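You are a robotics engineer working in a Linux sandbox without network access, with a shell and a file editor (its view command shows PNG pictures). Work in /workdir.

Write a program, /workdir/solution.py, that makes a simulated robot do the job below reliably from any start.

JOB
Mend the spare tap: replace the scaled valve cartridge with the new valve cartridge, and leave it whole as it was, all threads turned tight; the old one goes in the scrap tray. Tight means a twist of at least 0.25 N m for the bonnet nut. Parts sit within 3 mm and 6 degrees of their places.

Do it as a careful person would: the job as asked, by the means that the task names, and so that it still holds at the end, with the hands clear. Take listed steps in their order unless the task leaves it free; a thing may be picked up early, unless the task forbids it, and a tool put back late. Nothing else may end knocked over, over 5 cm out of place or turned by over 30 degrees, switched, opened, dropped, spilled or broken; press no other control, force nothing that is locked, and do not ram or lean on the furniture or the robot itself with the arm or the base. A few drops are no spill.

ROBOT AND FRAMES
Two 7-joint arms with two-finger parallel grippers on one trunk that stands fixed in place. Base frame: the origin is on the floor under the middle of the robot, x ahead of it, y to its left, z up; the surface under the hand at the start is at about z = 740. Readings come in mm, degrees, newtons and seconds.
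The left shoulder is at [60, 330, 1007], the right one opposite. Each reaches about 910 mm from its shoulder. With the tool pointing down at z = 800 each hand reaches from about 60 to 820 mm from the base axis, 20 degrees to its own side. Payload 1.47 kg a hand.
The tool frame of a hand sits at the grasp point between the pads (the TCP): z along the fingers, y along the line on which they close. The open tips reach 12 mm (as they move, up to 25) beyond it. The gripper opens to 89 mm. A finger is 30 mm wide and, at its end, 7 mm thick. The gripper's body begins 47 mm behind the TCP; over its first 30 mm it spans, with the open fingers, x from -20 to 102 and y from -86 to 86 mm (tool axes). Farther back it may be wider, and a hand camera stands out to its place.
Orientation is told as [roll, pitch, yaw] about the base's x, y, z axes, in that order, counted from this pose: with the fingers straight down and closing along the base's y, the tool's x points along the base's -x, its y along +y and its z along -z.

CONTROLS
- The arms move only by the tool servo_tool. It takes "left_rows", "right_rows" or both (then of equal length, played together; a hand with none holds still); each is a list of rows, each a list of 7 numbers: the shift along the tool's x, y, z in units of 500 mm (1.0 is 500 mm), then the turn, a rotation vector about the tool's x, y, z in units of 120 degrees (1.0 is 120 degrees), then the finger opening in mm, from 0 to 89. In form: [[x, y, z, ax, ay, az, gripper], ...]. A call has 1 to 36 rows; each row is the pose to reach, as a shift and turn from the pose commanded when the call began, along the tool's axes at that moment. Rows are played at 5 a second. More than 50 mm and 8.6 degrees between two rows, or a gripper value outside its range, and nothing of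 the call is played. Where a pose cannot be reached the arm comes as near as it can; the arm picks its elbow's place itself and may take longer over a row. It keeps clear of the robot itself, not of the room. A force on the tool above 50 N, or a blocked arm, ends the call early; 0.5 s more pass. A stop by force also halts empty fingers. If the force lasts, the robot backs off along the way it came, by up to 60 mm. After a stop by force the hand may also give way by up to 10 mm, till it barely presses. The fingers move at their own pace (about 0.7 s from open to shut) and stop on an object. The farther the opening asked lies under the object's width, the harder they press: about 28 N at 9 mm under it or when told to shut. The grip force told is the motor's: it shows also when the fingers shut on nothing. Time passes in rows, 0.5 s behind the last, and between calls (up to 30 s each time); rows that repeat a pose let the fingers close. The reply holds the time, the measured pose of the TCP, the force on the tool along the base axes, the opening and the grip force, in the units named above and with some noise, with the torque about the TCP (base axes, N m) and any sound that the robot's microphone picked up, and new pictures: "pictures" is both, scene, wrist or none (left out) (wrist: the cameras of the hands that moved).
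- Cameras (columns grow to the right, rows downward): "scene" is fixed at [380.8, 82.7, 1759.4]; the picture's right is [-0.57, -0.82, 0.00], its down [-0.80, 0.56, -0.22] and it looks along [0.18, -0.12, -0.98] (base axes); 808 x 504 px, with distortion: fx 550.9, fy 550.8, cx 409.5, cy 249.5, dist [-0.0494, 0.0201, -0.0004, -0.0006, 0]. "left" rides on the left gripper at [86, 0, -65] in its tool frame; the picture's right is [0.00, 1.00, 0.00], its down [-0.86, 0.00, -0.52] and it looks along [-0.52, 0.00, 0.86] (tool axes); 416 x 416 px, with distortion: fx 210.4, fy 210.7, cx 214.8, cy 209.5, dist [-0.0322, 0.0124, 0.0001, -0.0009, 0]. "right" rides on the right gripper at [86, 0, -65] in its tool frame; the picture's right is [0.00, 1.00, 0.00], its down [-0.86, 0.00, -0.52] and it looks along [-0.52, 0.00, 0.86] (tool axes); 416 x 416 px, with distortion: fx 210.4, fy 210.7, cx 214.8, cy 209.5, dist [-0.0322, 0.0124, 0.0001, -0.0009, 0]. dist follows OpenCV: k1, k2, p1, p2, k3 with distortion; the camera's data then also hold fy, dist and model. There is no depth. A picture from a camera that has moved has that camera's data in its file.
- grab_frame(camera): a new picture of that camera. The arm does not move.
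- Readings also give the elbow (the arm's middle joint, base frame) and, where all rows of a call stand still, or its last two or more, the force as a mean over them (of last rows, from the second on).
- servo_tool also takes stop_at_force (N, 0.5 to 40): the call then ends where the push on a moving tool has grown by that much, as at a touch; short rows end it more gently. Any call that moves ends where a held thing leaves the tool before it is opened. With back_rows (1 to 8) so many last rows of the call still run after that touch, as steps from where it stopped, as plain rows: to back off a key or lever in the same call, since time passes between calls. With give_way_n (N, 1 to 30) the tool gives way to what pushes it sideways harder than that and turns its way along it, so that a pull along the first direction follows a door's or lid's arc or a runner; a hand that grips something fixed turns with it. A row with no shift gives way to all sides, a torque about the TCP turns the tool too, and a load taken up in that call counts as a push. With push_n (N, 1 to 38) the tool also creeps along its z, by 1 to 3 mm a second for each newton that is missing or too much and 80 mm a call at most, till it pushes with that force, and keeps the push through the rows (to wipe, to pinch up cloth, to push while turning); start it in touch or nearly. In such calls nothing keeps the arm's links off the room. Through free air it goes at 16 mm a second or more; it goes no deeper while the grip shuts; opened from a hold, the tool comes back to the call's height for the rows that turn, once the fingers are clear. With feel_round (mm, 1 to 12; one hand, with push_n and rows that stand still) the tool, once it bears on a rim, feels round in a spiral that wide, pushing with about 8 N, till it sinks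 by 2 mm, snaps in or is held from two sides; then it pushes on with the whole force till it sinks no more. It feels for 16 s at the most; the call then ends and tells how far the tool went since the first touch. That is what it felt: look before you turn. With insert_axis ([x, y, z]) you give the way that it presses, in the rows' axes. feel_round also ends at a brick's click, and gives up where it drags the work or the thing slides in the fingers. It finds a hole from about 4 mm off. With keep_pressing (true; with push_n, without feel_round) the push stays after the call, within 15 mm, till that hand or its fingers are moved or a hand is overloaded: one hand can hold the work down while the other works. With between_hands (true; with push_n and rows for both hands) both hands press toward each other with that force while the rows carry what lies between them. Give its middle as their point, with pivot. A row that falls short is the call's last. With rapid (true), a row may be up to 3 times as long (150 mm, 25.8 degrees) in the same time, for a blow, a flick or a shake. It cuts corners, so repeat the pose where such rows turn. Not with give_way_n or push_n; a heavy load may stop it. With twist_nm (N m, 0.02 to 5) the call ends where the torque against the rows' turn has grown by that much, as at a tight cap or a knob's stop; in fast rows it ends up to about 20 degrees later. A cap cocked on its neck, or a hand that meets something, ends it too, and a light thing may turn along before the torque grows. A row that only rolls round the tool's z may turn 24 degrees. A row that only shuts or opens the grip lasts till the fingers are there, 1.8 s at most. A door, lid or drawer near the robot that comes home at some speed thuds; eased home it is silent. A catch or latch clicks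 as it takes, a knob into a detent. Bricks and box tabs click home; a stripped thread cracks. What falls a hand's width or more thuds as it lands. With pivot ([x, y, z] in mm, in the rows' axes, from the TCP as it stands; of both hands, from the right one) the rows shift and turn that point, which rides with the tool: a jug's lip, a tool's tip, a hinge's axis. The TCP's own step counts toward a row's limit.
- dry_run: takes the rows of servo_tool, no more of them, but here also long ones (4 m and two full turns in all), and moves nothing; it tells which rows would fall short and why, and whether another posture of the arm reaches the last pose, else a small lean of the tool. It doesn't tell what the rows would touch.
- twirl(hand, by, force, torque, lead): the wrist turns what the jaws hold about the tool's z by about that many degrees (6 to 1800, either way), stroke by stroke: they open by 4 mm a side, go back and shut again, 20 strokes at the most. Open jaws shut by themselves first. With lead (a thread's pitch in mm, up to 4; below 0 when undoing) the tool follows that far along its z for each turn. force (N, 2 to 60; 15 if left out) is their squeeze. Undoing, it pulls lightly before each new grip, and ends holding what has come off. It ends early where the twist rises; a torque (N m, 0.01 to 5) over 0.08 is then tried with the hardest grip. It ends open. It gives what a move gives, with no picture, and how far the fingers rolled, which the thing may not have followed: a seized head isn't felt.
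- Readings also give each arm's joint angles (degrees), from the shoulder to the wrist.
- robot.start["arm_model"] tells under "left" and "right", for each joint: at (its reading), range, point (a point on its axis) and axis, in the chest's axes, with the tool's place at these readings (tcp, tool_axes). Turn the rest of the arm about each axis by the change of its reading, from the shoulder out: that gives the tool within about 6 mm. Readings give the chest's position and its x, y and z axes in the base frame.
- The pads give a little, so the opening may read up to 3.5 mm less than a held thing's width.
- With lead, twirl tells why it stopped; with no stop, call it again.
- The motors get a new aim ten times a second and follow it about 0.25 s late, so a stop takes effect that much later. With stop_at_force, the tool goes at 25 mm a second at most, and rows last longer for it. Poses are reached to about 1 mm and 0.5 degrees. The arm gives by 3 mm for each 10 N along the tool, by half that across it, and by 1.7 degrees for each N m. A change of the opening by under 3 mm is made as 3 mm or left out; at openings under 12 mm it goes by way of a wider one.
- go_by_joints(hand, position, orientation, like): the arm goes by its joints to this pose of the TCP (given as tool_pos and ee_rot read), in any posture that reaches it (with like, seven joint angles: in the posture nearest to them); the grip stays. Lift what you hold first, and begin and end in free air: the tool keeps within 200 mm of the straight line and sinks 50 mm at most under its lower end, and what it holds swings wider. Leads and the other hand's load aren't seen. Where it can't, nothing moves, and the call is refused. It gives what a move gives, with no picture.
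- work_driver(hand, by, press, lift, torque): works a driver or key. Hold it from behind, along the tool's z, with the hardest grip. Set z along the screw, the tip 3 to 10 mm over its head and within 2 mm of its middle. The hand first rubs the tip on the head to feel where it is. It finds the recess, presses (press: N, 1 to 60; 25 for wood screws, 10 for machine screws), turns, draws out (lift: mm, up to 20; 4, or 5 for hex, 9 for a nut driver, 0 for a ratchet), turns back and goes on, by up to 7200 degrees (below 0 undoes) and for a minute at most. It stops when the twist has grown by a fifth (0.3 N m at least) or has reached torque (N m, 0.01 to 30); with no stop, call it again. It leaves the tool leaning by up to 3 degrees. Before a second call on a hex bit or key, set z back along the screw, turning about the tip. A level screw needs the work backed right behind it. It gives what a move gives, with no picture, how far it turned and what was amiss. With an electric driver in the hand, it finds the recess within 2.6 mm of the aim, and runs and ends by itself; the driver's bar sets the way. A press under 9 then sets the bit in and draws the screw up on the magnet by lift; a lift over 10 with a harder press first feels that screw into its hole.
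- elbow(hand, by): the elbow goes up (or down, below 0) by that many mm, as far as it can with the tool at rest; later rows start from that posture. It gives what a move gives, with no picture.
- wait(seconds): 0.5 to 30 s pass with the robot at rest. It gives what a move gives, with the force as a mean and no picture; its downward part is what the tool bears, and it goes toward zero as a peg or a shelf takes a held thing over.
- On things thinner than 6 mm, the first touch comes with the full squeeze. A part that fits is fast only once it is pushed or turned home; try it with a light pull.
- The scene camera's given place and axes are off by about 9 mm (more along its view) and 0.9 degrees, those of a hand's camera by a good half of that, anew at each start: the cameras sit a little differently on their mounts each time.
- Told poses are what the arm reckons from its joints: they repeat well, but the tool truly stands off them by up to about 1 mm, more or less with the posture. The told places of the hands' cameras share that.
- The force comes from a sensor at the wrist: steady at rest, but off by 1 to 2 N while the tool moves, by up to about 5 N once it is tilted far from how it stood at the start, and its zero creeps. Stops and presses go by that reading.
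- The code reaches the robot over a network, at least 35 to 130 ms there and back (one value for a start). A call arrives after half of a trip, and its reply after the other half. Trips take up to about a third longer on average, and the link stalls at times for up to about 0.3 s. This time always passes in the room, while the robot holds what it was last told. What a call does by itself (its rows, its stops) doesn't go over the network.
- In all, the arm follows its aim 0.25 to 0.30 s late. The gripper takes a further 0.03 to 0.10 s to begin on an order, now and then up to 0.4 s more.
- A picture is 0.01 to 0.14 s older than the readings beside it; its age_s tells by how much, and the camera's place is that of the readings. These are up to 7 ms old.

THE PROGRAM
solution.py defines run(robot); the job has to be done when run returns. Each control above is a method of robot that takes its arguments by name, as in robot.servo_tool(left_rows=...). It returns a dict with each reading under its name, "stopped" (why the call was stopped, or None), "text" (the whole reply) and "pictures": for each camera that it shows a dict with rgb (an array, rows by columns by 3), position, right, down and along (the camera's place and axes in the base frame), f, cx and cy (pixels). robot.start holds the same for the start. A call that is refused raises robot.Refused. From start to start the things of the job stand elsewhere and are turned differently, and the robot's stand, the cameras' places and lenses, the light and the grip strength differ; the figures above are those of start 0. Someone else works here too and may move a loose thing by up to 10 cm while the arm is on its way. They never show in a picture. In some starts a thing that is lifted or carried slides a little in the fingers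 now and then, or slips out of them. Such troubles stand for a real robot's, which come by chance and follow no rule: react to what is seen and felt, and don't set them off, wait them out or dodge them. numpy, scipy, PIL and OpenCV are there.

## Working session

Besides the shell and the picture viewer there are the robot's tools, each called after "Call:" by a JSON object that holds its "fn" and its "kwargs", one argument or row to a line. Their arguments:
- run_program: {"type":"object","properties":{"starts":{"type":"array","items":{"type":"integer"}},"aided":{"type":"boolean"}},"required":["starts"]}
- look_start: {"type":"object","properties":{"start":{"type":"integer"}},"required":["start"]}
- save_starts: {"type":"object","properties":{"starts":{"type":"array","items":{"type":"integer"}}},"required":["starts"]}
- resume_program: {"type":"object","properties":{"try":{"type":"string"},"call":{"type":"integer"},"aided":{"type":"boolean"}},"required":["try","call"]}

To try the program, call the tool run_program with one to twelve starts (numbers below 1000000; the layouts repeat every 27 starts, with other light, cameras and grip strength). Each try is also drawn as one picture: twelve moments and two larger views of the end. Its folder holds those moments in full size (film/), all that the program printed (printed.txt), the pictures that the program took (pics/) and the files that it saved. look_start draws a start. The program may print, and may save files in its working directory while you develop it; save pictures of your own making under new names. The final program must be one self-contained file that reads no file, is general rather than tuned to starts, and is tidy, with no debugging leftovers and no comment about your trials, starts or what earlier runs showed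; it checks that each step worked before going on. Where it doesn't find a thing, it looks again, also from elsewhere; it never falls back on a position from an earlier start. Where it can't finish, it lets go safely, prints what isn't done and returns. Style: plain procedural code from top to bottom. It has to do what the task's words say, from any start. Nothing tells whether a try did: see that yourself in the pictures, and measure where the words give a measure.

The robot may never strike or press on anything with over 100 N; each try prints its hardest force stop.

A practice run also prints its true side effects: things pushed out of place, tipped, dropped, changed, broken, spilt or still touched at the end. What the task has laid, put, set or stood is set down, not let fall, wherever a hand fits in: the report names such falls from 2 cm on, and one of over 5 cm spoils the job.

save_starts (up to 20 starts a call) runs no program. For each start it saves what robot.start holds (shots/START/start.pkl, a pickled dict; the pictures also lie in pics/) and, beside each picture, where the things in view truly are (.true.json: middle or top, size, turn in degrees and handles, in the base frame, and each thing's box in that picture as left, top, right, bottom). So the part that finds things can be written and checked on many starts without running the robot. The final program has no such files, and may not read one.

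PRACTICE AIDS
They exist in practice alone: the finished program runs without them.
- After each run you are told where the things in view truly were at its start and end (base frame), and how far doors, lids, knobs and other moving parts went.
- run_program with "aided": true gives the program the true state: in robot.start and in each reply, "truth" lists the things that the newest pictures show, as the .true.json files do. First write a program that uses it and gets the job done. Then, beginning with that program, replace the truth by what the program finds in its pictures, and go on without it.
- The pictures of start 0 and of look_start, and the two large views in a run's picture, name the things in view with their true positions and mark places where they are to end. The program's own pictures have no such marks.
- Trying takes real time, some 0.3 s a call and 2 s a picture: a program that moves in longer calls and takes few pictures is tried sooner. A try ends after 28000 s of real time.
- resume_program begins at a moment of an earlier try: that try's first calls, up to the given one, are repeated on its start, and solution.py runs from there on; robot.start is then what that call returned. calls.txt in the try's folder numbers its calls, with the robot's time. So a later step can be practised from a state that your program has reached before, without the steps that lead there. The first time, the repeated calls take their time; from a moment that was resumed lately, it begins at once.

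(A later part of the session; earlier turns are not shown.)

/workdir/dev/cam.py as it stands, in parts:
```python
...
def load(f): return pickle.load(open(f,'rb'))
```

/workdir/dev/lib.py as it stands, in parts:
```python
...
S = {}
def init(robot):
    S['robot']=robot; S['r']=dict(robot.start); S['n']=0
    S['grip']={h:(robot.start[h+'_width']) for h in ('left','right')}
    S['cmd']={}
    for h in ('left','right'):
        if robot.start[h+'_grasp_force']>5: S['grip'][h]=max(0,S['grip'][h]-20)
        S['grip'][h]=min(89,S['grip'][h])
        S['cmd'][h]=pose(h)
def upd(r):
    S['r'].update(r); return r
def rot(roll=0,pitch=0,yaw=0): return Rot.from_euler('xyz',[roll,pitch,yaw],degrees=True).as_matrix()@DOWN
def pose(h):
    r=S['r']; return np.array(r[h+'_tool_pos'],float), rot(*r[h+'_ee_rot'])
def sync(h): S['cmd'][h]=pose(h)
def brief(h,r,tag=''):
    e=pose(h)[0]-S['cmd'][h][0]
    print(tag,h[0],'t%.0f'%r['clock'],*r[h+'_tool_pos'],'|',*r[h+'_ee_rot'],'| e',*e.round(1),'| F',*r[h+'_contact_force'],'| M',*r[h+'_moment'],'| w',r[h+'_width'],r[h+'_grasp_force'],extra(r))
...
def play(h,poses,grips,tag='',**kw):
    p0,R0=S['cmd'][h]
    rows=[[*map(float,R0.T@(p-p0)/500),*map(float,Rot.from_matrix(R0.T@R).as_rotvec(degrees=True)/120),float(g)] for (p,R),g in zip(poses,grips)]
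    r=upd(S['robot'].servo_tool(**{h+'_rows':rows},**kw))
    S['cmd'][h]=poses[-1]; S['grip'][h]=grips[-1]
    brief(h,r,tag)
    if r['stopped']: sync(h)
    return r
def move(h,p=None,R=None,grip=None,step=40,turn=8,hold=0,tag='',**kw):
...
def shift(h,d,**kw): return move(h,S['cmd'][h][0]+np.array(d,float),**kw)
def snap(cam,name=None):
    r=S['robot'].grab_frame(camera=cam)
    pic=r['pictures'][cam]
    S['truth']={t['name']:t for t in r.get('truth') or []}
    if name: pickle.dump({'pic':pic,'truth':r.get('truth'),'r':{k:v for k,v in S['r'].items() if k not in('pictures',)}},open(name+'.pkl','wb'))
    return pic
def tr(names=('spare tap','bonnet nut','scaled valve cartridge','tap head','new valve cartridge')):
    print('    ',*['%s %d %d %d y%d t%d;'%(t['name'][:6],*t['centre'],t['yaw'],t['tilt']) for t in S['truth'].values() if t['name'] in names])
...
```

View /workdir/view/m.png

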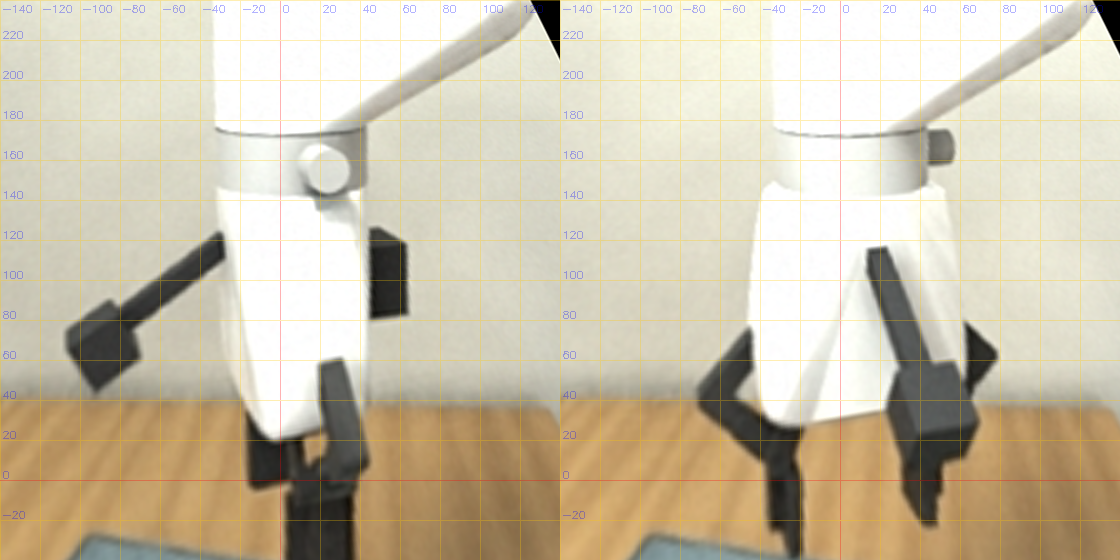

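```bash
cd /workdir; cat > dev/a1.py <<'EOF'
SH={'left':np.array([60,330.]),'right':np.array([60,-330.])}
NAMES={'head':'tap head','nut':'bonnet nut','old':'scaled valve cartridge','new':'new valve cartridge'}
GR={'head':(10,70,51),'nut':(11,58,40),'old':(21,50,25),'new':(21,50,25)}
YAW={}
def az(h,p): return np.degrees(np.arctan2(p[1]-SH[h][1],p[0]-SH[h][0]))
def go(h,p,yaw,tilt=0,**kw):
    y0,t0=YAW.get(h,(0,0)); p0=S['cmd'][h][0]; p=np.array(p,float)
    n=int(max(1,np.ceil(np.linalg.norm(p-p0)/40),np.ceil((abs(yaw-y0)+abs(tilt-t0))/8)))
    ps=[(p0+(p-p0)*k/n,rot(0,t0+(tilt-t0)*k/n,y0+(yaw-y0)*k/n)) for k in range(1,n+1)]
    for i in range(0,n,36):
        r=play(h,ps[i:i+36],[S['grip'][h]]*len(ps[i:i+36]),**kw)
        if r['stopped']: print('STOP'); break
    YAW[h]=(yaw,tilt)
    if np.linalg.norm(p-p0)>60: sync(h)
    return r
def where(h,part):
    snap(h); t=S['truth'].get(NAMES[part])
    if t is None: snap('scene'); t=S['truth'].get(NAMES[part])
    return t
def inhand(h,part,tag):
    t=where(h,part); p,R=pose(h)
    o=R.T@(np.array(t['centre'])-p)
    print('INHAND',tag,part,o.round(1),'tilt',t['tilt'],'w',S['r'][h+'_width'],'z',t['centre'][2]); 
    if S['r'][h+'_width']<GR[part][2]-6: print('LOST',part,t); raise SystemExit
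    return o
def travel(h,xy,yaw,z,tilt=0):
    p=S['cmd'][h][0]; y0,t0=YAW.get(h,(0,0))
    go(h,[xy[0],xy[1],max(z,p[2])],yaw,tilt)
    if p[2]>z: go(h,[xy[0],xy[1],z],yaw,tilt)
def take(h,part,yaw,tilt=0):
    for k in range(3):
        t=where(h,part); c=np.array(t['centre'])
        move(h,grip=GR[part][1])
        travel(h,c,yaw,c[2]+GR[part][0]+55,tilt)
        t=where(h,part)
        if np.linalg.norm(np.array(t['centre'])-c)<3: break
        print('MOVED',part,c,t['centre'])
    move(h,c+[0,0,GR[part][0]-(12 if tilt else 0)],stop_at_force=6,hold=1)
    t=where(h,part)
    if np.linalg.norm(np.array(t['centre'])-c)>3: print('MOVED LATE',part,c,t['centre'])
    move(h,grip=0)
def put(h,part,xy,yaw,tilt=0,z=880):
    travel(h,xy,yaw,z,tilt); inhand(h,part,'carried')
    go(h,[xy[0],xy[1],815],yaw,tilt)
    move(h,[xy[0],xy[1],750],stop_at_force=3)
    move(h,grip=GR[part][1]); shift(h,[0,0,80])
def pull(h,part):
    z0=pose(h)[0][2]; fmax=0
    for k in range(25):
        F=np.array(S['r'][h+'_contact_force'])
        r=shift(h,[0.25*F[0],0.25*F[1],2.0],hold=1); fmax=max(fmax,-r[h+'_contact_force'][2])
        if pose(h)[0][2]>z0+6 and r[h+'_contact_force'][2]>-3: break
    print('PULL',part,fmax,'grip',r[h+'_grasp_force']); snap(h); tr()
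def axis(h):
    for n in ('tap head','bonnet nut','new valve cartridge','scaled valve cartridge'):
        t=S['truth'].get(n)
        if t and t['centre'][2]>810 and t['centre'][2]<828: return np.array(t['centre'][:2])
def run(robot):
    try: job(robot)
    except SystemExit: snap('scene'); tr()
def job(robot):
    init(robot); T={t['name']:t for t in robot.start['truth']}
    h='right'; ty=T['spare tap']['yaw']; A=np.array(T['tap head']['centre'][:2]); tc=np.array(T['spare tap']['centre'][:2])
    back=-np.array([np.cos(np.radians(ty)),np.sin(np.radians(ty))])
    C=np.array(T['new valve cartridge']['centre'][:2])
    spots=[]
    for x in range(430,620,10):
        for y in range(-400,260,10):
            p=np.array([x,y])
            if np.linalg.norm(p-tc)>190 and np.linalg.norm(p-C)>160 and np.linalg.norm(p-T['scrap']['top'][:2])>170 and np.linalg.norm(p-SH['right'])<640: spots.append(p)
    spots.sort(key=lambda p:-p[1]+p[0]); P=[]
    for p in spots:
        if all(np.linalg.norm(p-q)>120 for q in P): P.append(p)
    print('SPOTS',P)
    go('left',[300,380,1080],60)
    go(h,S['cmd'][h][0]*[1,1,0]+[0,0,1040],ty)
    def approach(z):
        go(h,[*(A+back*20+(SH[h]-A)*0.08),1010],ty); go(h,[*(A+back*20+(SH[h]-A)*0.04),930],ty); go(h,[*A,z],ty)
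    def leave():
        go(h,[*A,900],ty); go(h,[*(A+back*20+(SH[h]-A)*0.04),930],ty); go(h,[*(A+back*20+(SH[h]-A)*0.08),1020],ty)
    def up(): go(h,S['cmd'][h][0]*[1,1,0]+[0,0,1020],YAW[h][0])
    approach(900); take(h,'head',ty); pull(h,'head'); 
    t=S['truth']['spare tap']; A=np.array(t['centre'][:2])+A-tc; tc=np.array(t['centre'][:2])
    leave(); inhand(h,'head','left tap'); put(h,'head',P[1],-120); up()
    approach(890); take(h,'nut',ty); A=S['cmd'][h][0][:2]; z=S['cmd'][h][0][2]
    for k in range(16):
        move(h,[*A,z+0.37*(k+1)],rot(0,0,ty+45),turn=8,tag='turn'); 
        r=shift(h,[0,0,3],hold=2)
        if k>10 and pose(h)[0][2]>z+0.37*(k+1)+1.8: break
        shift(h,[0,0,-3],grip=50); move(h,None,rot(0,0,ty-45),turn=20); move(h,grip=0)
    print('STROKES',k); YAW[h]=(ty+45,0)
    leave(); inhand(h,'nut','left tap'); put(h,'nut',P[2],-120); up()
    approach(890); take(h,'old',ty); A=S['cmd'][h][0][:2]; pull(h,'old')
    leave(); inhand(h,'old','left tap'); put(h,'old',P[0],-120); up()
    go(h,[380,-330,1020],-120)
    L='left'; go(L,[300,330,1000],150,30); take(L,'old',180+az(L,P[0]),30); shift(L,[0,0,120]); inhand(L,'old','lifted')
    snap('scene'); sc=np.array(S['truth']['scrap']['top'][:2]); sc=sc+(SH[L]-sc)/np.linalg.norm(SH[L]-sc)*15
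    put(L,'old',sc,180+az(L,sc),30,z=860); go(L,[330,380,1000],150,0)
    take(h,'new',-120); shift(h,[0,0,100]); inhand(h,'new','lifted')
    go(h,[*(C+(SH[h]-C)*.15),1030],-120); approach(880); o=inhand(h,'new','at tap')
    t=S['truth']['spare tap']; A=np.array(t['centre'][:2])+A*0+np.array(Rot.from_euler('z',t['yaw'],degrees=True).apply([-30.3,-6.3,0])[:2])
    def insert(part,z):
        o=inhand(h,part,'insert'); d=(pose(h)[1]@o)[:2]
        shift(h,[*(A-d-pose(h)[0][:2]),0],hold=1)
        r=move(h,[*S['cmd'][h][0][:2],z],stop_at_force=4); snap(h); tr()
    insert('new',830); move(h,grip=50); leave()
    take(h,'nut',-120); up(); approach(890); insert('nut',820)
    if S['truth']['bonnet nut']['centre'][2]>828: print('NUT HIGH'); return
    for k in range(16):
        z=pose(h)[0][2]
        r=move(h,[*A,z-2],rot(0,0,ty-45),turn=4,twist_nm=0.3,tag='turn')
        if r['stopped']: break
        shift(h,[0,0,1.6],grip=50); move(h,None,rot(0,0,ty+45),turn=20); move(h,grip=0)
    print('TIGHT',k); snap(h); tr(); YAW[h]=(S['r'][h+'_ee_rot'][2],0)
    if YAW[h][0]>90: YAW[h]=(YAW[h][0]-360,0)
    move(h,grip=55); leave()
    take(h,'head',-120); up(); approach(900); insert('head',830)
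    move(h,grip=70); shift(h,[0,0,65]); move(h,grip=0); move(h,[*A,870],stop_at_force=3); fmax=0
    for k in range(25):
        F=np.array(S['r'][h+'_contact_force'])
        r=shift(h,[0.25*F[0],0.25*F[1],-1.5],hold=1)
        if 'snap' in r['text'] or r[h+'_contact_force'][2]>40: break
        fmax=r[h+'_contact_force'][2]
    print('SNAP',fmax); shift(h,[0,0,30]); leave(); snap(h); tr()
EOF
cat dev/lib.py dev/a1.py > solution.py
```

```text
(no output)
```

Call:
{"fn": "run_program", "kwargs": {
  "starts": [1,2,3],
  "aided": true
}}

```text
start 1: the program crashed; ended at 6 s after 4 calls; force stops 0; side effects: none; picture: runs/015_start1/film.png
truly, at the start (base frame, mm): spare tap middle [659.0, -142.0, 845.0], turned -109.0 degrees; new valve cartridge middle [686.0, -407.0, 772.0], turned 97.0 degrees; tap head middle [662.0, -111.0, 827.0], turned -109.0 degrees; scrap top [783.0, 74.0, 744.0], turned -100.0 degrees; spares tray middle [719.0, -433.0, 746.0], turned -83.0 degrees
truly, at the end (base frame, mm): spare tap middle [659.0, -142.0, 845.0], turned -109.0 degrees; new valve cartridge middle [686.0, -407.0, 772.0], turned 97.0 degrees; tap head middle [662.0, -111.0, 827.0], turned -109.0 degrees; scrap top [783.0, 74.0, 744.0], turned -100.0 degrees; spares tray middle [719.0, -433.0, 746.0], turned -83.0 degrees
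SPOTS [array([430, 190]), array([430,  60]), array([550,  80]), array([430, -70]), array([ 430, -200]), array([ 430, -330]), array([ 550, -300])]
 l t2 299.8 380.0 1079.5 | 0.2 0.1 60.0 | e -0.2 0.0 -0.5 | F 0.0 0.0 -0.2 | M 0.0 0.0 0.0 | w 88.7 0.0 
 r t5 423.6 -326.3 1038.9 | -0.2 0.1 -69.7 | e 0.4 -0.5 -1.1 | F 0.1 -0.2 0.2 | M 0.03 0.01 0.01 | w 88.7 0.1 right hand out of reach, approached as far as the arm can: row 10 (row 10: the arm would meet the robot's body; short by 0.0 mm and 8.0 degrees)
 r t6 423.4 -326.0 1039.3 | -0.1 0.1 -69.6 | e -197.0 -216.4 29.3 | F 0.2 -0.2 0.2 | M 0.03 0.02 0.0 | w 88.7 0.0 right hand out of reach, approached as far as the arm can: row 1 (row 1: the arm would meet the robot's body; short by 37.0 mm and 0.0 degrees)
Traceback (most recent call last):
  File "solution.py", line 115, in run
    try: job(robot)
         ~~~^^^^^^^
  File "solution.py", line 138, in job
    approach(900); take(h,'head',ty); pull(h,'head');
    ~~~~~~~~^^^^^
  File "solution.py", line 134, in approach
    go(h,[*(A+back*20+(SH[h]-A)*0.08),1010],ty); go(h,[*(A+back*20+(SH[h]-A)*0.04),930],ty); go(h,[*A,z],ty)
                                                 ~~^^^^^^^^^^^^^^^^^^^^^^^^^^^^^^^^^^^^^^^^
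  File "solution.py", line 67, in go
    r=play(h,ps[i:i+36],[S['grip'][h]]*len(ps[i:i+36]),**kw)
  File "solution.py", line 28, in play
    r=upd(S['robot'].servo_tool(**{h+'_rows':rows},**kw))
          ~~~~~~~~~~~~~~~~~~~~~^^^^^^^^^^^^^^^^^^^^^^^^^
Refused: row 1 steps farther than a row can; nothing moved

start 2: the program crashed; ended at 7 s after 4 calls; force stops 0; side effects: none; picture: runs/015_start2/film.png
truly, at the start (base frame, mm): spare tap middle [703.0, -281.0, 845.0], turned -133.0 degrees; new valve cartridge middle [649.0, -518.0, 772.0], turned 88.0 degrees; tap head middle [719.0, -254.0, 827.0], turned -133.0 degrees; scrap top [747.0, -22.0, 744.0], turned -91.0 degrees; scrap tray middle [747.0, -22.0, 755.0], turned -91.0 degrees; red tea towel middle [686.0, 176.0, 762.0], its own corners [[726.0, 158.0, 741.0], [781.0, 89.0, 784.0], [626.0, 151.0, 741.0], [687.0, 293.0, 741.0]], 21% lying open; spares tray middle [678.0, -549.0, 746.0], turned -92.0 degrees
truly, at the end (base frame, mm): spare tap middle [703.0, -281.0, 845.0], turned -133.0 degrees; new valve cartridge middle [649.0, -518.0, 772.0], turned 88.0 degrees; tap head middle [719.0, -254.0, 827.0], turned -133.0 degrees; scrap top [747.0, -22.0, 744.0], turned -91.0 degrees; spares tray middle [678.0, -549.0, 746.0], turned -92.0 degrees
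SPOTS [array([430, 190]), array([430,  60]), array([550,  80]), array([430, -70]), array([550, -50]), array([ 430, -200]), array([ 430, -330]), array([ 540, -380])]
 l t3 300.2 380.6 1080.1 | 0.1 0.1 59.7 | e 0.2 0.6 0.1 | F 0.3 -0.1 0.6 | M 0.02 0.05 0.01 | w 88.8 0.0 
 r t6 413.0 -340.2 1036.7 | -0.1 -0.2 -74.2 | e 0.9 -1.0 -3.3 | F 0.2 -0.3 -0.2 | M 0.03 0.04 0.0 | w 88.8 0.1 right hand out of reach, approached as far as the arm can: row 10 (row 10: the arm would meet the robot's body; short by 0.0 mm and 4.0 degrees)
 r t6 412.3 -339.3 1037.7 | 0.0 -0.1 -74.0 | e -267.6 -93.8 27.7 | F -0.1 0.0 0.0 | M 0.0 -0.01 0.0 | w 88.8 0.1 right hand out of reach, approached as far as the arm can: row 1 (row 1: the arm would meet the robot's body; short by 36.0 mm and 0.0 degrees)
Traceback (most recent call last):
  File "solution.py", line 115, in run
    try: job(robot)
         ~~~^^^^^^^
  File "solution.py", line 138, in job
    approach(900); take(h,'head',ty); pull(h,'head');
    ~~~~~~~~^^^^^
  File "solution.py", line 134, in approach
    go(h,[*(A+back*20+(SH[h]-A)*0.08),1010],ty); go(h,[*(A+back*20+(SH[h]-A)*0.04),930],ty); go(h,[*A,z],ty)
                                                 ~~^^^^^^^^^^^^^^^^^^^^^^^^^^^^^^^^^^^^^^^^
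  File "solution.py", line 67, in go
    r=play(h,ps[i:i+36],[S['grip'][h]]*len(ps[i:i+36]),**kw)
  File "solution.py", line 28, in play
    r=upd(S['robot'].servo_tool(**{h+'_rows':rows},**kw))
          ~~~~~~~~~~~~~~~~~~~~~^^^^^^^^^^^^^^^^^^^^^^^^^
Refused: row 1 steps farther than a row can; nothing moved

start 3: the program ran to its end; ended at 442 s after 297 calls; force stops 0; side effects: none; picture: runs/015_start3/film.png
truly, at the start (base frame, mm): spare tap middle [612.0, -83.0, 845.0], turned -82.0 degrees; new valve cartridge middle [681.0, -379.0, 772.0], turned 96.0 degrees; tap head middle [601.0, -54.0, 827.0], turned -82.0 degrees; scrap top [840.0, 88.0, 744.0], turned -87.0 degrees
truly, at the end (base frame, mm): spare tap middle [612.0, -83.0, 845.0], turned -83.0 degrees; tap head middle [602.0, -54.0, 827.0], turned -84.0 degrees; scaled valve cartridge middle [824.0, 90.0, 772.0], turned -117.0 degrees; scrap top [840.0, 88.0, 744.0], turned -87.0 degrees; scrap tray middle [840.0, 88.0, 755.0], turned -87.0 degrees
l got
     spare  612 -83 845 y-83 t0; new va 602 -54 820 y132 t0; bonnet 602 -54 822 y-89 t0; tap he 602 -53 830 y-83 t0; scaled 824 90 772 y-117 t0;
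 r t423 602.2 -54.7 840.4 | -0.2 -0.1 -82.3 | e 0.0 0.0 0.2 | F -0.1 0.1 0.0 | M -0.01 -0.01 -0.01 | w 70.0 0.0 
 r t424 602.1 -54.2 904.6 | -0.2 -0.1 -82.3 | e -0.1 0.5 -0.6 | F 0.2 0.1 -0.2 | M -0.03 0.04 -0.01 | w 70.0 0.1 
 r t426 602.2 -54.6 905.5 | -0.2 -0.1 -82.3 | e 0.0 0.1 0.3 | F -0.1 0.4 -0.1 | M -0.06 0.0 -0.01 | w 0.0 21.9 
 r t428 602.2 -53.0 882.0 | -0.2 -0.1 -82.3 | e 0.1 0.7 12.0 | F -0.3 0.6 0.4 | M -0.06 0.0 0.0 | w 0.0 22.2 stopped in row 1 (right hand): the force on the tool changed by as much as was asked; the commanded pose now lies on the row's line, as far along as the tool got
 r t429 602.5 -53.1 881.9 | -0.1 -0.1 -82.3 | e 0.4 -0.2 1.4 | F -0.4 0.1 3.3 | M -0.1 0.02 -0.01 | w 0.0 22.0 
 r t430 602.2 -53.0 881.9 | 0.0 -0.1 -82.4 | e 0.2 -0.2 2.9 | F 0.3 0.0 4.6 | M -0.07 -0.01 0.0 | w 0.0 21.8 
 r t431 602.6 -53.0 881.8 | 0.0 0.0 -82.3 | e 0.5 -0.2 4.3 | F -1.0 0.2 7.4 | M -0.09 0.04 -0.01 | w 0.0 22.2 
 r t432 602.5 -52.6 881.8 | 0.1 -0.1 -82.4 | e 0.6 0.2 5.8 | F -0.8 -0.7 9.1 | M -0.15 0.04 0.0 | w 0.0 21.8 
 r t433 602.4 -52.7 881.7 | 0.1 0.0 -82.4 | e 0.8 0.2 7.2 | F -1.0 -0.7 11.9 | M -0.13 0.05 0.0 | w 0.0 22.7 
 r t434 602.5 -52.6 881.7 | 0.2 0.0 -82.4 | e 1.1 0.5 8.7 | F -1.4 -1.0 13.3 | M -0.15 0.06 0.0 | w 0.0 21.3 
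 r t435 602.3 -52.5 881.6 | 0.3 0.0 -82.4 | e 1.2 0.9 10.1 | F -1.0 -1.1 16.1 | M -0.2 0.03 -0.01 | w 0.0 22.2 
 r t436 602.1 -52.7 881.6 | 0.4 0.1 -82.4 | e 1.3 0.9 11.6 | F -0.7 -0.3 17.5 | M -0.16 0.01 -0.01 | w 0.0 22.0 
 r t437 602.4 -52.4 881.5 | 0.4 0.0 -82.4 | e 1.8 1.3 13.0 | F -0.9 -1.3 18.9 | M -0.23 0.03 -0.01 | w 0.0 22.0 
 r t438 601.7 -53.2 880.6 | 0.4 0.0 -82.4 | e 1.3 0.9 13.6 | F -2.6 -2.4 21.0 | M -0.2 0.09 -0.02 | w 0.0 22.7 heard: snap
SNAP 18.9
 r t439 599.7 -55.0 896.6 | -0.2 -0.1 -82.3 | e -0.7 -0.9 -0.4 | F -0.4 -0.1 -0.6 | M 0.01 -0.07 -0.02 | w 0.0 22.3 
 r t439 601.5 -54.6 899.5 | 0.3 -0.2 -81.8 | e -0.6 -0.9 -0.5 | F -0.2 0.2 -0.4 | M -0.04 -0.02 -0.01 | w 0.0 21.8 
 r t440 578.1 -46.5 928.7 | 0.4 -0.2 -81.9 | e 0.5 -1.6 -1.3 | F 0.3 -0.2 -0.6 | M 0.01 0.04 0.0 | w 0.0 22.7 
 r t441 555.0 -57.6 1019.4 | 0.1 0.1 -81.8 | e -0.9 -1.6 -0.6 | F -0.4 0.2 -0.7 | M -0.03 -0.05 -0.02 | w 0.0 21.9 
     spare  612 -83 845 y-83 t0; new va 602 -54 820 y132 t0; bonnet 602 -54 822 y-89 t0; tap he 602 -54 827 y-84 t0; scaled 824 90 772 y-117 t0;
```

```bash
cd /workdir; sleep 8; for R in $(ls -d runs/* | tail -3); do echo $R; grep -E "^[A-Z]|reach|Error" $R/printed.txt | cut -c1-130 | sed 's/INHAND //' | tr '\n' ';'; echo; done
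```

```text
runs/015_start1
SPOTS [array([430, 190]), array([430,  60]), array([550,  80]), array([430, -70]), array([ 430, -200]), array([ 430, -330]), array; r t5 423.6 -326.3 1038.9 | -0.2 0.1 -69.7 | e 0.4 -0.5 -1.1 | F 0.1 -0.2 0.2 | M 0.03 0.01 0.01 | w 88.7 0.1 right hand out of re; r t6 423.4 -326.0 1039.3 | -0.1 0.1 -69.6 | e -197.0 -216.4 29.3 | F 0.2 -0.2 0.2 | M 0.03 0.02 0.0 | w 88.7 0.0 right hand out o;Traceback (most recent call last):;Refused: row 1 steps farther than a row can; nothing moved;
runs/015_start2
SPOTS [array([430, 190]), array([430,  60]), array([550,  80]), array([430, -70]), array([550, -50]), array([ 430, -200]), array([; r t6 413.0 -340.2 1036.7 | -0.1 -0.2 -74.2 | e 0.9 -1.0 -3.3 | F 0.2 -0.3 -0.2 | M 0.03 0.04 0.0 | w 88.8 0.1 right hand out of r; r t6 412.3 -339.3 1037.7 | 0.0 -0.1 -74.0 | e -267.6 -93.8 27.7 | F -0.1 0.0 0.0 | M 0.0 -0.01 0.0 | w 88.8 0.1 right hand out of;Traceback (most recent call last):;Refused: row 1 steps farther than a row can; nothing moved;
runs/015_start3
SPOTS [array([430, 190]), array([430,  60]), array([ 430, -140]), array([ 430, -270]), array([ 430, -400]), array([ 550, -280])];PULL head 14.2 grip 28.1;left tap head [-0.3  0.9 11. ] tilt 0 w 50.8 z 1009.0;carried head [-0.1  0.6 11.5] tilt 0 w 50.8 z 869.0;STROKES 12;left tap nut [-0.3  0.5 11.3] tilt 0 w 39.9 z 1009.0;carried nut [-0.4  0.3 11.4] tilt 0 w 39.9 z 869.0;PULL old 6.9 grip 27.6;left tap old [-0.1  0.5 21. ] tilt 0 w 24.8 z 999.0;carried old [ 0.9  0.9 21.1] tilt 0 w 24.8 z 858.0;lifted old [-4.9  0.1  7.7] tilt 0 w 24.5 z 888.0;carried old [-7.1  0.6  9. ] tilt 0 w 24.5 z 854.0;lifted new [ 0.5 -0.  20.3] tilt 0 w 24.8 z 872.0;at tap new [ 0.6  0.5 21.2] tilt 0 w 24.5 z 858.0;insert new [ 0.6  0.5 21.2] tilt 0 w 24.5 z 858.0;insert nut [-0.1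  0.1 10.5] tilt 0 w 39.9 z 879.0;TIGHT 12;insert head [ 0.6  0.5 10.9] tilt 0 w 50.8 z 889.0;SNAP 18.9;
```

```bash
cd /workdir; ls runs/015_start1/film; python3 -c "
import cv2
im=cv2.imread('runs/015_start1/film.png'); print(im.shape); cv2.imwrite('view/m.png',cv2.resize(im,None,fx=1300/im.shape[1],fy=1300/im.shape[1],interpolation=cv2.INTER_AREA))
import pickle
for i in range(27):
    d=pickle.load(open(f'shots/{i}/start.pkl','rb')); print(i,[round(x) for x in d['right_joint angles']],[round(x) for x in d['right_elbow']],[round(x) for x in d['left_joint angles']],[round(x) for x in d['left_elbow']], d['pictures']['scene']['position'].round())
" | head -12
```

```text
00_0s.png
01_0s.png
02_0s.png
03_5s.png
04_5s.png
05_5s.png
06_5s.png
07_5s.png
08_5s.png
09_6s.png
10_6s.png
11_6s.png
(1000, 1280, 3)
0 [83, -23, -50, 119, -18, 77, -140] [89, -418, 1290] [54, -22, -16, 112, -6, 89, -141] [35, 388, 1298] [ 381.   83. 1759.]
1 [-65, -40, 49, 126, 29, 84, 153] [28, -168, 1255] [39, -18, -4, 119, -1, 79, -144] [29, 360, 1302] [ 488. -368. 1733.]
2 [-60, -38, 45, 128, 26, 82, 153] [17, -179, 1260] [32, 12, 11, 89, -2, 80, -137] [147, 264, 1284] [ 460.   10. 1678.]
3 [76, -38, -43, 123, -25, 87, -139] [60, -484, 1261] [40, -19, -4, 114, -1, 84, -144] [29, 361, 1301] [ 490. -174. 1756.]
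4 [78, -36, -44, 121, -24, 87, -139] [65, -476, 1266] [52, -18, -14, 118, -4, 80, -141] [42, 373, 1301] [ 282. -112. 1676.]
5 [74, -45, -40, 122, -27, 95, -139] [41, -511, 1243] [38, -16, -2, 116, 0, 80, -143] [38, 349, 1303] [ 277. -164. 1707.]
6 [77, -38, -46, 127, -26, 83, -138] [64, -485, 1261] [34, -10, 5, 104, 1, 86, -141] [59, 326, 1305] [ 394. -109. 1753.]
7 [74, -54, -35, 118, -29, 108, -138] [32, -542, 1214] [25, 5, 13, 97, -1, 78, -142] [126, 286, 1294] [ 276. -228. 1725.]
8 [75, -51, -37, 119, -29, 103, -138] [39, -532, 1224] [44, -15, 4, 104, 1, 91, -132] [39, 346, 1304] [ 363.   74. 1717.]
9 [63, -33, -24, 118, -13, 93, -138] [26, -447, 1279] [40, -16, -14, 118, -4, 77, -153] [45, 359, 1303] [ 381. -126. 1690.]
10 [71, -46, -40, 127, -28, 92, -140] [32, -516, 1238] [34, -9, 6, 104, 1, 84, -140] [63, 321, 1305] [ 312. -165. 1700.]
```

View /workdir/view/m.png

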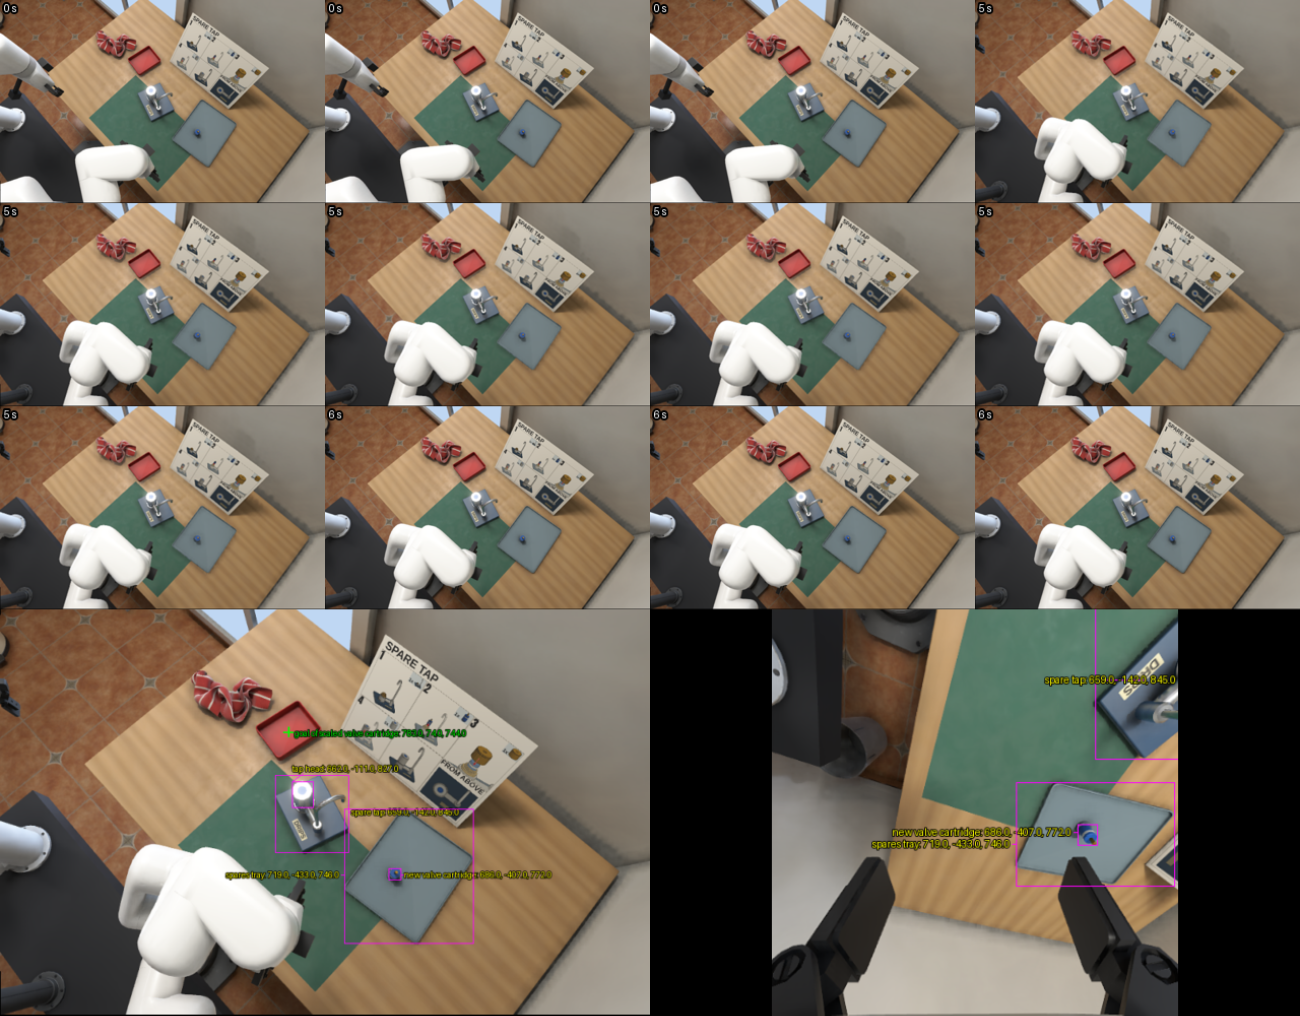

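```bash
cd /workdir; python3 - <<'EOF'
s=open('dev/a1.py').read()
s=s.replace("""    snap(h); t=S['truth'].get(NAMES[part])
    if t is None: snap('scene'); t=""","""    S['n']+=1; snap(h,'%03d_%s_%s'%(S['n'],h,part)); t=S['truth'].get(NAMES[part])
    if t is None: snap('scene'); t=""")
s=s.replace("""    go('left',[300,380,1080],60)
    go(h,S['cmd'][h][0]*[1,1,0]+[0,0,1040],ty)
""","""    for hh,sg in (('left',1),('right',-1)):
        r=upd(robot.go_by_joints(hand=hh,position=[420,sg*250,1100],orientation=[0,45,sg*170],like=[12,-30,0,60,0,50,0])); sync(hh); YAW[hh]=(sg*170,45); brief(hh,r); print(r[hh+'_joint angles'],r[hh+'_elbow'])
    for c in ('left','right','scene'): snap(c,'survey_'+c)
    go('left',[300,380,1080],150)
    near=A+(SH[h]-A)/np.linalg.norm(SH[h]-A)*max(0,np.linalg.norm(SH[h]-A)-650)
    for k,y in enumerate((-260,-170,-80)):
        go(h,[*near,1000],y+az(h,A)); snap(h,'cal%d'%k)
    go(h,[*near,1000],ty)
""")
s=s.replace("""    approach(900); take(h,'head',ty)""","""    approach(900)
    for k,y in enumerate((-50,50 if ty+50-az(h,A)<-15 else 15)):
        go(h,[*A,895],ty+y); snap(h,'cal%d'%(k+3))
    take(h,'head',ty)""")
a=s.index("    for k in range(16):\n        move(h,[*A,z+0.37"); b=s.index("    print('STROKES'")
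s=s[:a]+"""    hi=min(ty+55,az(h,A)-15); lo=ty-55; sw=hi-lo
    def stroke(z,y0,y1,**kw):
        ps=[(np.array([*A,z]),rot(0,0,y)) for y in [S['ycur']]*1+list(np.linspace(S['ycur'],y0,6)[1:])+[y0]*2]
        gs=[50]*7+[0]
        n=int(np.ceil(abs(y1-y0)/kw.pop('rate',20)))
        ps+=[(np.array([*A,z+(y-y0)*1.5/360]),rot(0,0,y)) for y in np.linspace(y0,y1,n+1)[1:]]; gs+=[0]*n
        S['ycur']=y1
        return play(h,ps,gs,'turn',**kw)
    S['ycur']=ty
    for k in range(16):
        r=stroke(z,lo,hi,rate=8 if k==0 else 20); z+=sw*1.5/360
        if (k+1)*sw<1000: continue
        r=shift(h,[0,0,4],hold=2)
        if pose(h)[0][2]>z+2.5: break
        shift(h,[0,0,-4])
"""+s[b:]
s=s.replace("print('STROKES',k); YAW[h]=(ty+45,0)","print('STROKES',k,(k+1)*sw); YAW[h]=(hi,0); where(h,'nut')")
a=s.index("    for k in range(16):\n        z=pose(h)[0][2]\n"); b=s.index("    print('TIGHT'")
s=s[:a]+"""    z=pose(h)[0][2]; S['ycur']=ty
    for k in range(16):
        late=(k+1)*sw>900
        r=stroke(z,hi,lo,rate=6 if late else 20,**({'twist_nm':0.25})); z-=sw*1.5/360
        if r['stopped']: print('TWIST',k*sw+(hi-r[h+'_ee_rot'][2])%360,r[h+'_moment'][2]); break
"""+s[b:]
s=s.replace("shift(h,[0,0,65]); move(h,grip=0)","shift(h,[0,0,50]); where(h,'head'); move(h,grip=0)").replace("0.25*F[1],-1.5]","0.25*F[1],-2.5]")
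s=s.replace("go(L,[300,330,1000],150,30)","go(L,[400,330,1000],150,30)")
s=s.replace("""    move(h,grip=GR[part][1]); shift(h,[0,0,80])""","""    move(h,grip=GR[part][1]); shift(h,[0,0,80]); where(h,part)""")
s=s.replace("print('INHAND',tag,part,o.round(1),'tilt',t['tilt'],'w',S['r'][h+'_width'],'z',t['centre'][2])","print('INHAND',tag[:3],part,*o.round().astype(int),'t%d'%t['tilt'])")
open('dev/a2.py','w').write(s)
EOF
cat dev/lib.py dev/a2.py > solution.py
```

```text
(no output)
```

Call:
{"fn": "run_program", "kwargs": {
  "starts": [1,2],
  "aided": true
}}

```text
start 1: the program ran to its end; ended at 240 s after 176 calls; force stops 0; side effects: none; picture: runs/016_start1/film.png
truly, at the start (base frame, mm): spare tap middle [659.0, -142.0, 845.0], turned -109.0 degrees; new valve cartridge middle [686.0, -407.0, 772.0], turned 97.0 degrees; tap head middle [662.0, -111.0, 827.0], turned -109.0 degrees; scrap top [783.0, 74.0, 744.0], turned -100.0 degrees; spares tray middle [719.0, -433.0, 746.0], turned -83.0 degrees
truly, at the end (base frame, mm): spare tap middle [659.0, -142.0, 845.0], turned -109.0 degrees; new valve cartridge middle [663.0, -111.0, 820.0], turned 103.0 degrees; bonnet nut middle [555.0, 174.0, 754.0], turned 151.0 degrees; scaled valve cartridge middle [768.0, 79.0, 772.0], turned -117.0 degrees; scrap top [783.0, 74.0, 744.0], turned -100.0 degrees; scrap tray middle [783.0, 74.0, 755.0], turned -100.0 degrees; tap leaflet middle [987.0, -234.0, 873.0], turned -88.0 degrees; spares tray middle [719.0, -433.0, 746.0], turned -83.0 degrees; red tea towel middle [736.0, 276.0, 762.0], its own corners [[776.0, 258.0, 741.0], [831.0, 189.0, 784.0], [676.0, 251.0, 741.0], [737.0, 393.0, 741.0]], 21% lying open
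1 0.2 | M 0.02 -0.01 0.0 | w 24.5 28.0 
INHAND at  new -1 0 21 t0
INHAND ins new -1 0 21 t0
 r t219 663.5 -110.7 879.1 | -0.1 -0.3 -108.9 | e -0.4 -0.4 -0.9 | F 0.0 -0.1 0.0 | M 0.02 -0.01 0.0 | w 24.5 27.9 
 r t220 662.8 -111.5 862.9 | -0.1 -0.2 -109.0 | e -1.1 -1.2 32.9 | F -0.4 -0.2 0.0 | M 0.04 0.0 0.0 | w 24.5 28.1 stopped in row 1 (right hand): the force on the tool changed by as much as was asked; the commanded pose now lies on the row's line, as far along as the tool got
     spare  659 -142 845 y-109 t0; new va 663 -111 841 y106 t0; bonnet 550 81 754 y-159 t0; tap he 430 60 769 y-119 t0; scaled 768 79 772 y-117 t0;
 r t222 662.8 -111.5 863.0 | -0.1 -0.2 -109.0 | e 0.0 0.0 0.1 | F -0.1 -0.2 0.3 | M 0.03 -0.02 0.01 | w 49.7 0.0 
 r t222 663.2 -109.9 900.0 | 0.0 0.1 -108.9 | e 0.3 1.4 0.0 | F -0.1 0.0 -0.1 | M 0.03 0.0 0.0 | w 49.7 0.1 
 r t223 645.7 -100.9 930.2 | 0.1 0.1 -109.0 | e 0.4 0.2 0.2 | F -0.3 -0.1 0.2 | M 0.01 -0.02 0.0 | w 49.7 0.1 
 r t224 620.6 -108.9 1020.4 | 0.1 0.1 -108.9 | e -0.6 1.0 0.4 | F -0.2 -0.1 0.2 | M 0.03 -0.02 -0.01 | w 49.7 0.1 
 r t225 621.3 -109.9 1020.4 | 0.1 0.1 -109.0 | e 0.7 -1.0 0.0 | F -0.1 -0.1 0.2 | M 0.02 -0.02 -0.01 | w 57.6 0.1 
 r t227 551.6 80.9 1021.1 | 0.2 0.0 -120.3 | e 1.6 -0.1 0.7 | F 0.1 -0.2 0.2 | M 0.02 0.0 0.0 | w 57.6 0.0 
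 r t229 548.8 80.9 818.4 | -0.4 0.1 -119.7 | e -1.2 -0.1 -1.6 | F -0.1 0.0 0.1 | M -0.01 -0.01 0.0 | w 57.6 0.0 
 r t232 549.8 80.7 766.0 | -0.4 0.1 -119.7 | e -0.2 -0.3 1.0 | F -0.2 -0.1 0.3 | M 0.01 -0.02 0.01 | w 57.6 0.1 
 r t234 549.9 80.5 766.2 | -0.3 0.2 -119.7 | e -0.1 -0.5 1.2 | F -0.3 -0.2 0.3 | M 0.0 -0.04 0.01 | w 39.2 27.5 
 r t235 550.4 81.1 953.1 | 0.2 -0.1 -120.4 | e 0.4 0.1 -66.9 | F 0.0 -0.3 1.0 | M 0.04 0.0 0.0 | w 0.0 22.7 stopped in row 6 (right hand): the held thing left the tool; the commanded pose is now the measured one
STOP
 r t237 620.6 -109.4 1010.3 | -0.2 0.3 -108.7 | e -0.6 0.5 0.3 | F 0.1 0.0 0.1 | M 0.01 0.0 0.01 | w 0.0 22.8 
 r t238 646.2 -102.6 930.2 | 0.1 -0.4 -109.4 | e 0.9 -1.5 0.2 | F 0.3 -0.1 0.5 | M 0.01 0.03 0.0 | w 0.0 22.3 
 r t239 663.0 -110.4 889.7 | 0.3 0.0 -108.9 | e 0.1 0.9 -0.3 | F -0.1 -0.1 0.5 | M 0.03 -0.02 0.01 | w 0.0 23.0 
INHAND ins nut 234 -195 135 t180
LOST nut {'name': 'bonnet nut', 'centre': [555.0, 174.0, 754.0], 'size': [40.0, 40.0, 29.0], 'yaw': 151.0, 'tilt': 180, 'foot_top_z': [740.0, 769.0]}
     spare  659 -142 845 y-109 t0; new va 663 -111 820 y103 t0; bonnet 555 174 754 y151 t180; scaled 768 79 772 y-117 t0;

start 2: the program ran to its end; ended at 268 s after 180 calls; force stops 0; side effects: st nut is still touched; picture: runs/016_start2/film.png
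truly, at the start (base frame, mm): spare tap middle [703.0, -281.0, 845.0], turned -133.0 degrees; new valve cartridge middle [649.0, -518.0, 772.0], turned 88.0 degrees; tap head middle [719.0, -254.0, 827.0], turned -133.0 degrees; scrap top [747.0, -22.0, 744.0], turned -91.0 degrees; scrap tray middle [747.0, -22.0, 755.0], turned -91.0 degrees; red tea towel middle [686.0, 176.0, 762.0], its own corners [[726.0, 158.0, 741.0], [781.0, 89.0, 784.0], [626.0, 151.0, 741.0], [687.0, 293.0, 741.0]], 21% lying open; spares tray middle [678.0, -549.0, 746.0], turned -92.0 degrees
truly, at the end (base frame, mm): spare tap middle [703.0, -281.0, 845.0], turned -133.0 degrees; new valve cartridge middle [719.0, -254.0, 820.0], turned 76.0 degrees; bonnet nut middle [719.0, -255.0, 829.0], turned -166.0 degrees; scaled valve cartridge middle [734.0, -15.0, 772.0], turned -127.0 degrees; scrap top [747.0, -22.0, 744.0], turned -91.0 degrees; tap leaflet middle [945.0, -305.0, 873.0], turned -90.0 degrees; scrap tray middle [747.0, -22.0, 755.0], turned -91.0 degrees; spares tray middle [678.0, -548.0, 746.0], turned -92.0 degrees; red tea towel middle [686.0, 176.0, 762.0], its own corners [[726.0, 158.0, 741.0], [781.0, 89.0, 784.0], [626.0, 151.0, 741.0], [687.0, 293.0, 741.0]], 21% lying open
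d 734 -15 772 y-127 t0;
 r t243 717.9 -254.4 840.8 | 0.1 0.0 -132.8 | e -0.1 0.1 -0.1 | F 0.0 0.2 0.2 | M -0.03 -0.01 0.01 | w 49.7 0.0 
 r t244 718.9 -254.6 899.5 | 0.1 0.0 -132.7 | e -0.2 -0.1 -0.5 | F -0.3 0.3 -0.6 | M -0.04 -0.04 0.01 | w 49.7 0.0 
 r t245 706.2 -244.1 928.5 | 0.0 -0.1 -133.0 | e -0.1 -1.2 -1.5 | F -0.1 0.1 -0.5 | M -0.03 0.01 0.0 | w 49.7 0.0 
 r t246 680.6 -246.4 1020.0 | -0.2 0.0 -133.2 | e 0.6 -0.4 0.0 | F -0.2 0.1 -0.2 | M -0.02 -0.03 0.01 | w 49.7 0.1 
 r t248 680.5 -246.4 1019.9 | -0.2 0.0 -133.2 | e -0.1 0.0 -0.1 | F 0.0 0.3 0.0 | M -0.04 0.0 0.0 | w 57.5 0.1 
 r t250 571.6 20.3 1019.2 | 0.2 0.0 -122.2 | e 21.6 -58.7 -0.8 | F -0.5 -0.1 0.3 | M 0.01 -0.08 0.01 | w 57.5 0.1 right hand out of reach, approached as far as the arm can: row 8 (row 8: joint 1 at its end (1 is at the shoulder); short by 24.0 mm and 1.0 degrees)
 r t252 552.1 74.5 831.9 | -0.3 0.1 -120.0 | e 2.1 -4.5 11.9 | F -0.1 -0.3 0.1 | M 0.03 0.0 0.01 | w 57.5 0.0 right hand out of reach, approached as far as the arm can: row 6 (row 6: joint 1 at its end (1 is at the shoulder); short by 12.0 mm and 0.0 degrees)
 r t255 550.4 78.6 765.5 | -0.3 0.1 -120.1 | e 0.4 -0.4 0.5 | F 0.2 0.1 -0.1 | M -0.03 0.02 0.01 | w 57.5 0.0 
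 r t257 550.5 78.5 765.5 | -0.3 0.1 -120.0 | e 0.5 -0.5 0.5 | F 0.2 0.6 0.0 | M -0.09 0.01 0.01 | w 40.0 27.9 
 r t258 551.1 77.8 777.4 | -0.1 0.4 -120.5 | e 1.1 -1.2 -242.6 | F 0.1 0.5 -1.0 | M -0.08 0.01 0.01 | w 40.0 26.7 right hand out of reach, approached as far as the arm can: row 1 (row 1: joint 1 at its end (1 is at the shoulder); short by 24.0 mm and 0.0 degrees)
 r t261 680.5 -244.5 1010.9 | -0.1 -0.2 -132.5 | e 0.5 1.5 0.9 | F -0.5 1.1 -1.4 | M -0.14 -0.08 0.01 | w 40.0 28.0 
 r t262 706.9 -243.2 929.9 | 0.1 -0.1 -133.5 | e 0.6 -0.3 -0.1 | F -0.1 0.3 -1.2 | M -0.06 -0.02 0.01 | w 40.0 27.8 
 r t263 719.6 -255.4 889.9 | 0.0 0.2 -133.0 | e 0.5 -0.9 -0.1 | F -0.3 0.6 -0.9 | M -0.09 -0.04 0.01 | w 40.0 27.1 
INHAND ins nut 1 0 11 t0
 r t264 718.3 -255.0 889.8 | 0.0 0.2 -133.0 | e 0.2 -0.9 -0.2 | F -0.1 0.4 -0.8 | M -0.06 -0.02 0.0 | w 40.0 27.3 
 r t268 718.4 -255.2 840.3 | 0.0 0.2 -133.1 | e 0.3 -1.1 20.3 | F -0.2 0.4 0.5 | M -0.05 0.0 0.0 | w 40.0 28.2 stopped in row 2 (right hand): the force on the tool changed by as much as was asked; the commanded pose now lies on the row's line, as far along as the tool got
     spare  703 -281 845 y-133 t0; new va 719 -254 820 y76 t0; bonnet 719 -255 829 y-166 t1; scaled 734 -15 772 y-127 t0;
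NUT HIGH
```

```bash
cd /workdir; sleep 8; for R in $(ls -d runs/* | tail -2); do echo $R; grep -E "^[A-Z]|reach|Error" $R/printed.txt | grep -v SPOTS| cut -c1-230 | sed 's/INHAND //' | tr '\n' ';'; echo; done; head -5 $R/printed.txt | tail -4 | cut -c1-200
```

```text
runs/016_start1
PULL head 13.1 grip 27.9;lef head 0 0 10 t0;car head 0 0 10 t0;STROKES 9 1100.0;lef nut 0 0 11 t0;car nut 0 0 15 t0;PULL old 15.7 grip 28.2;lef old 1 0 22 t0;car old 0 0 22 t0;lif old -6 -1 8 t0;car old -5 0 8 t1;lif new 1 0 20 t0;at  new -1 0 21 t0;ins new -1 0 21 t0;STOP;ins nut 234 -195 135 t180;LOST nut {'name': 'bonnet nut', 'centre': [555.0, 174.0, 754.0], 'size': [40.0, 40.0, 29.0], 'yaw': 151.0, 'tilt': 180, 'foot_top_z': [740.0, 769.0]};
runs/016_start2
PULL head 16.7 grip 27.9;lef head 1 1 9 t0;car head 1 1 8 t0;STROKES 9 1100.0;lef nut -1 1 12 t0;car nut -1 0 12 t0;PULL old 12.3 grip 27.9;lef old 1 0 21 t0;car old 0 0 21 t0;lif old -4 0 8 t0;car old -5 -1 9 t1;lif new 2 0 21 t0;at  new 1 0 21 t0;ins new 1 0 21 t0; r t250 571.6 20.3 1019.2 | 0.2 0.0 -122.2 | e 21.6 -58.7 -0.8 | F -0.5 -0.1 0.3 | M 0.01 -0.08 0.01 | w 57.5 0.1 right hand out of reach, approached as far as the arm can: row 8 (row 8: joint 1 at its end (1 is at the shoulder); ; r t252 552.1 74.5 831.9 | -0.3 0.1 -120.0 | e 2.1 -4.5 11.9 | F -0.1 -0.3 0.1 | M 0.03 0.0 0.01 | w 57.5 0.0 right hand out of reach, approached as far as the arm can: row 6 (row 6: joint 1 at its end (1 is at the shoulder); shor; r t258 551.1 77.8 777.4 | -0.1 0.4 -120.5 | e 1.1 -1.2 -242.6 | F 0.1 0.5 -1.0 | M -0.08 0.01 0.01 | w 40.0 26.7 right hand out of reach, approached as far as the arm can: row 1 (row 1: joint 1 at its end (1 is at the shoulder); ;ins nut 1 0 11 t0;NUT HIGH;
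 l t4 419.9 249.7 1100.0 | -0.3 45.2 169.8 | e 0.0 0.0 0.0 | F 0.0 -0.2 -0.1 | M -0.01 0.0 -0.05 | w 88.8 0.0 
[64.2, -69.0, -32.4, 152.2, -61.9, 59.6, 47.7] [-27.0, 573.9, 1152.9]
 r t8 420.0 -249.5 1100.1 | 0.2 44.9 -169.8 | e 0.0 0.0 0.0 | F -0.5 -1.2 -0.3 | M 0.13 -0.1 0.11 | w 88.8 0.1 
[64.4, -69.0, -32.5, 152.0, -61.7, 59.8, 47.6] [-26.2, -575.0, 1153.1]
```

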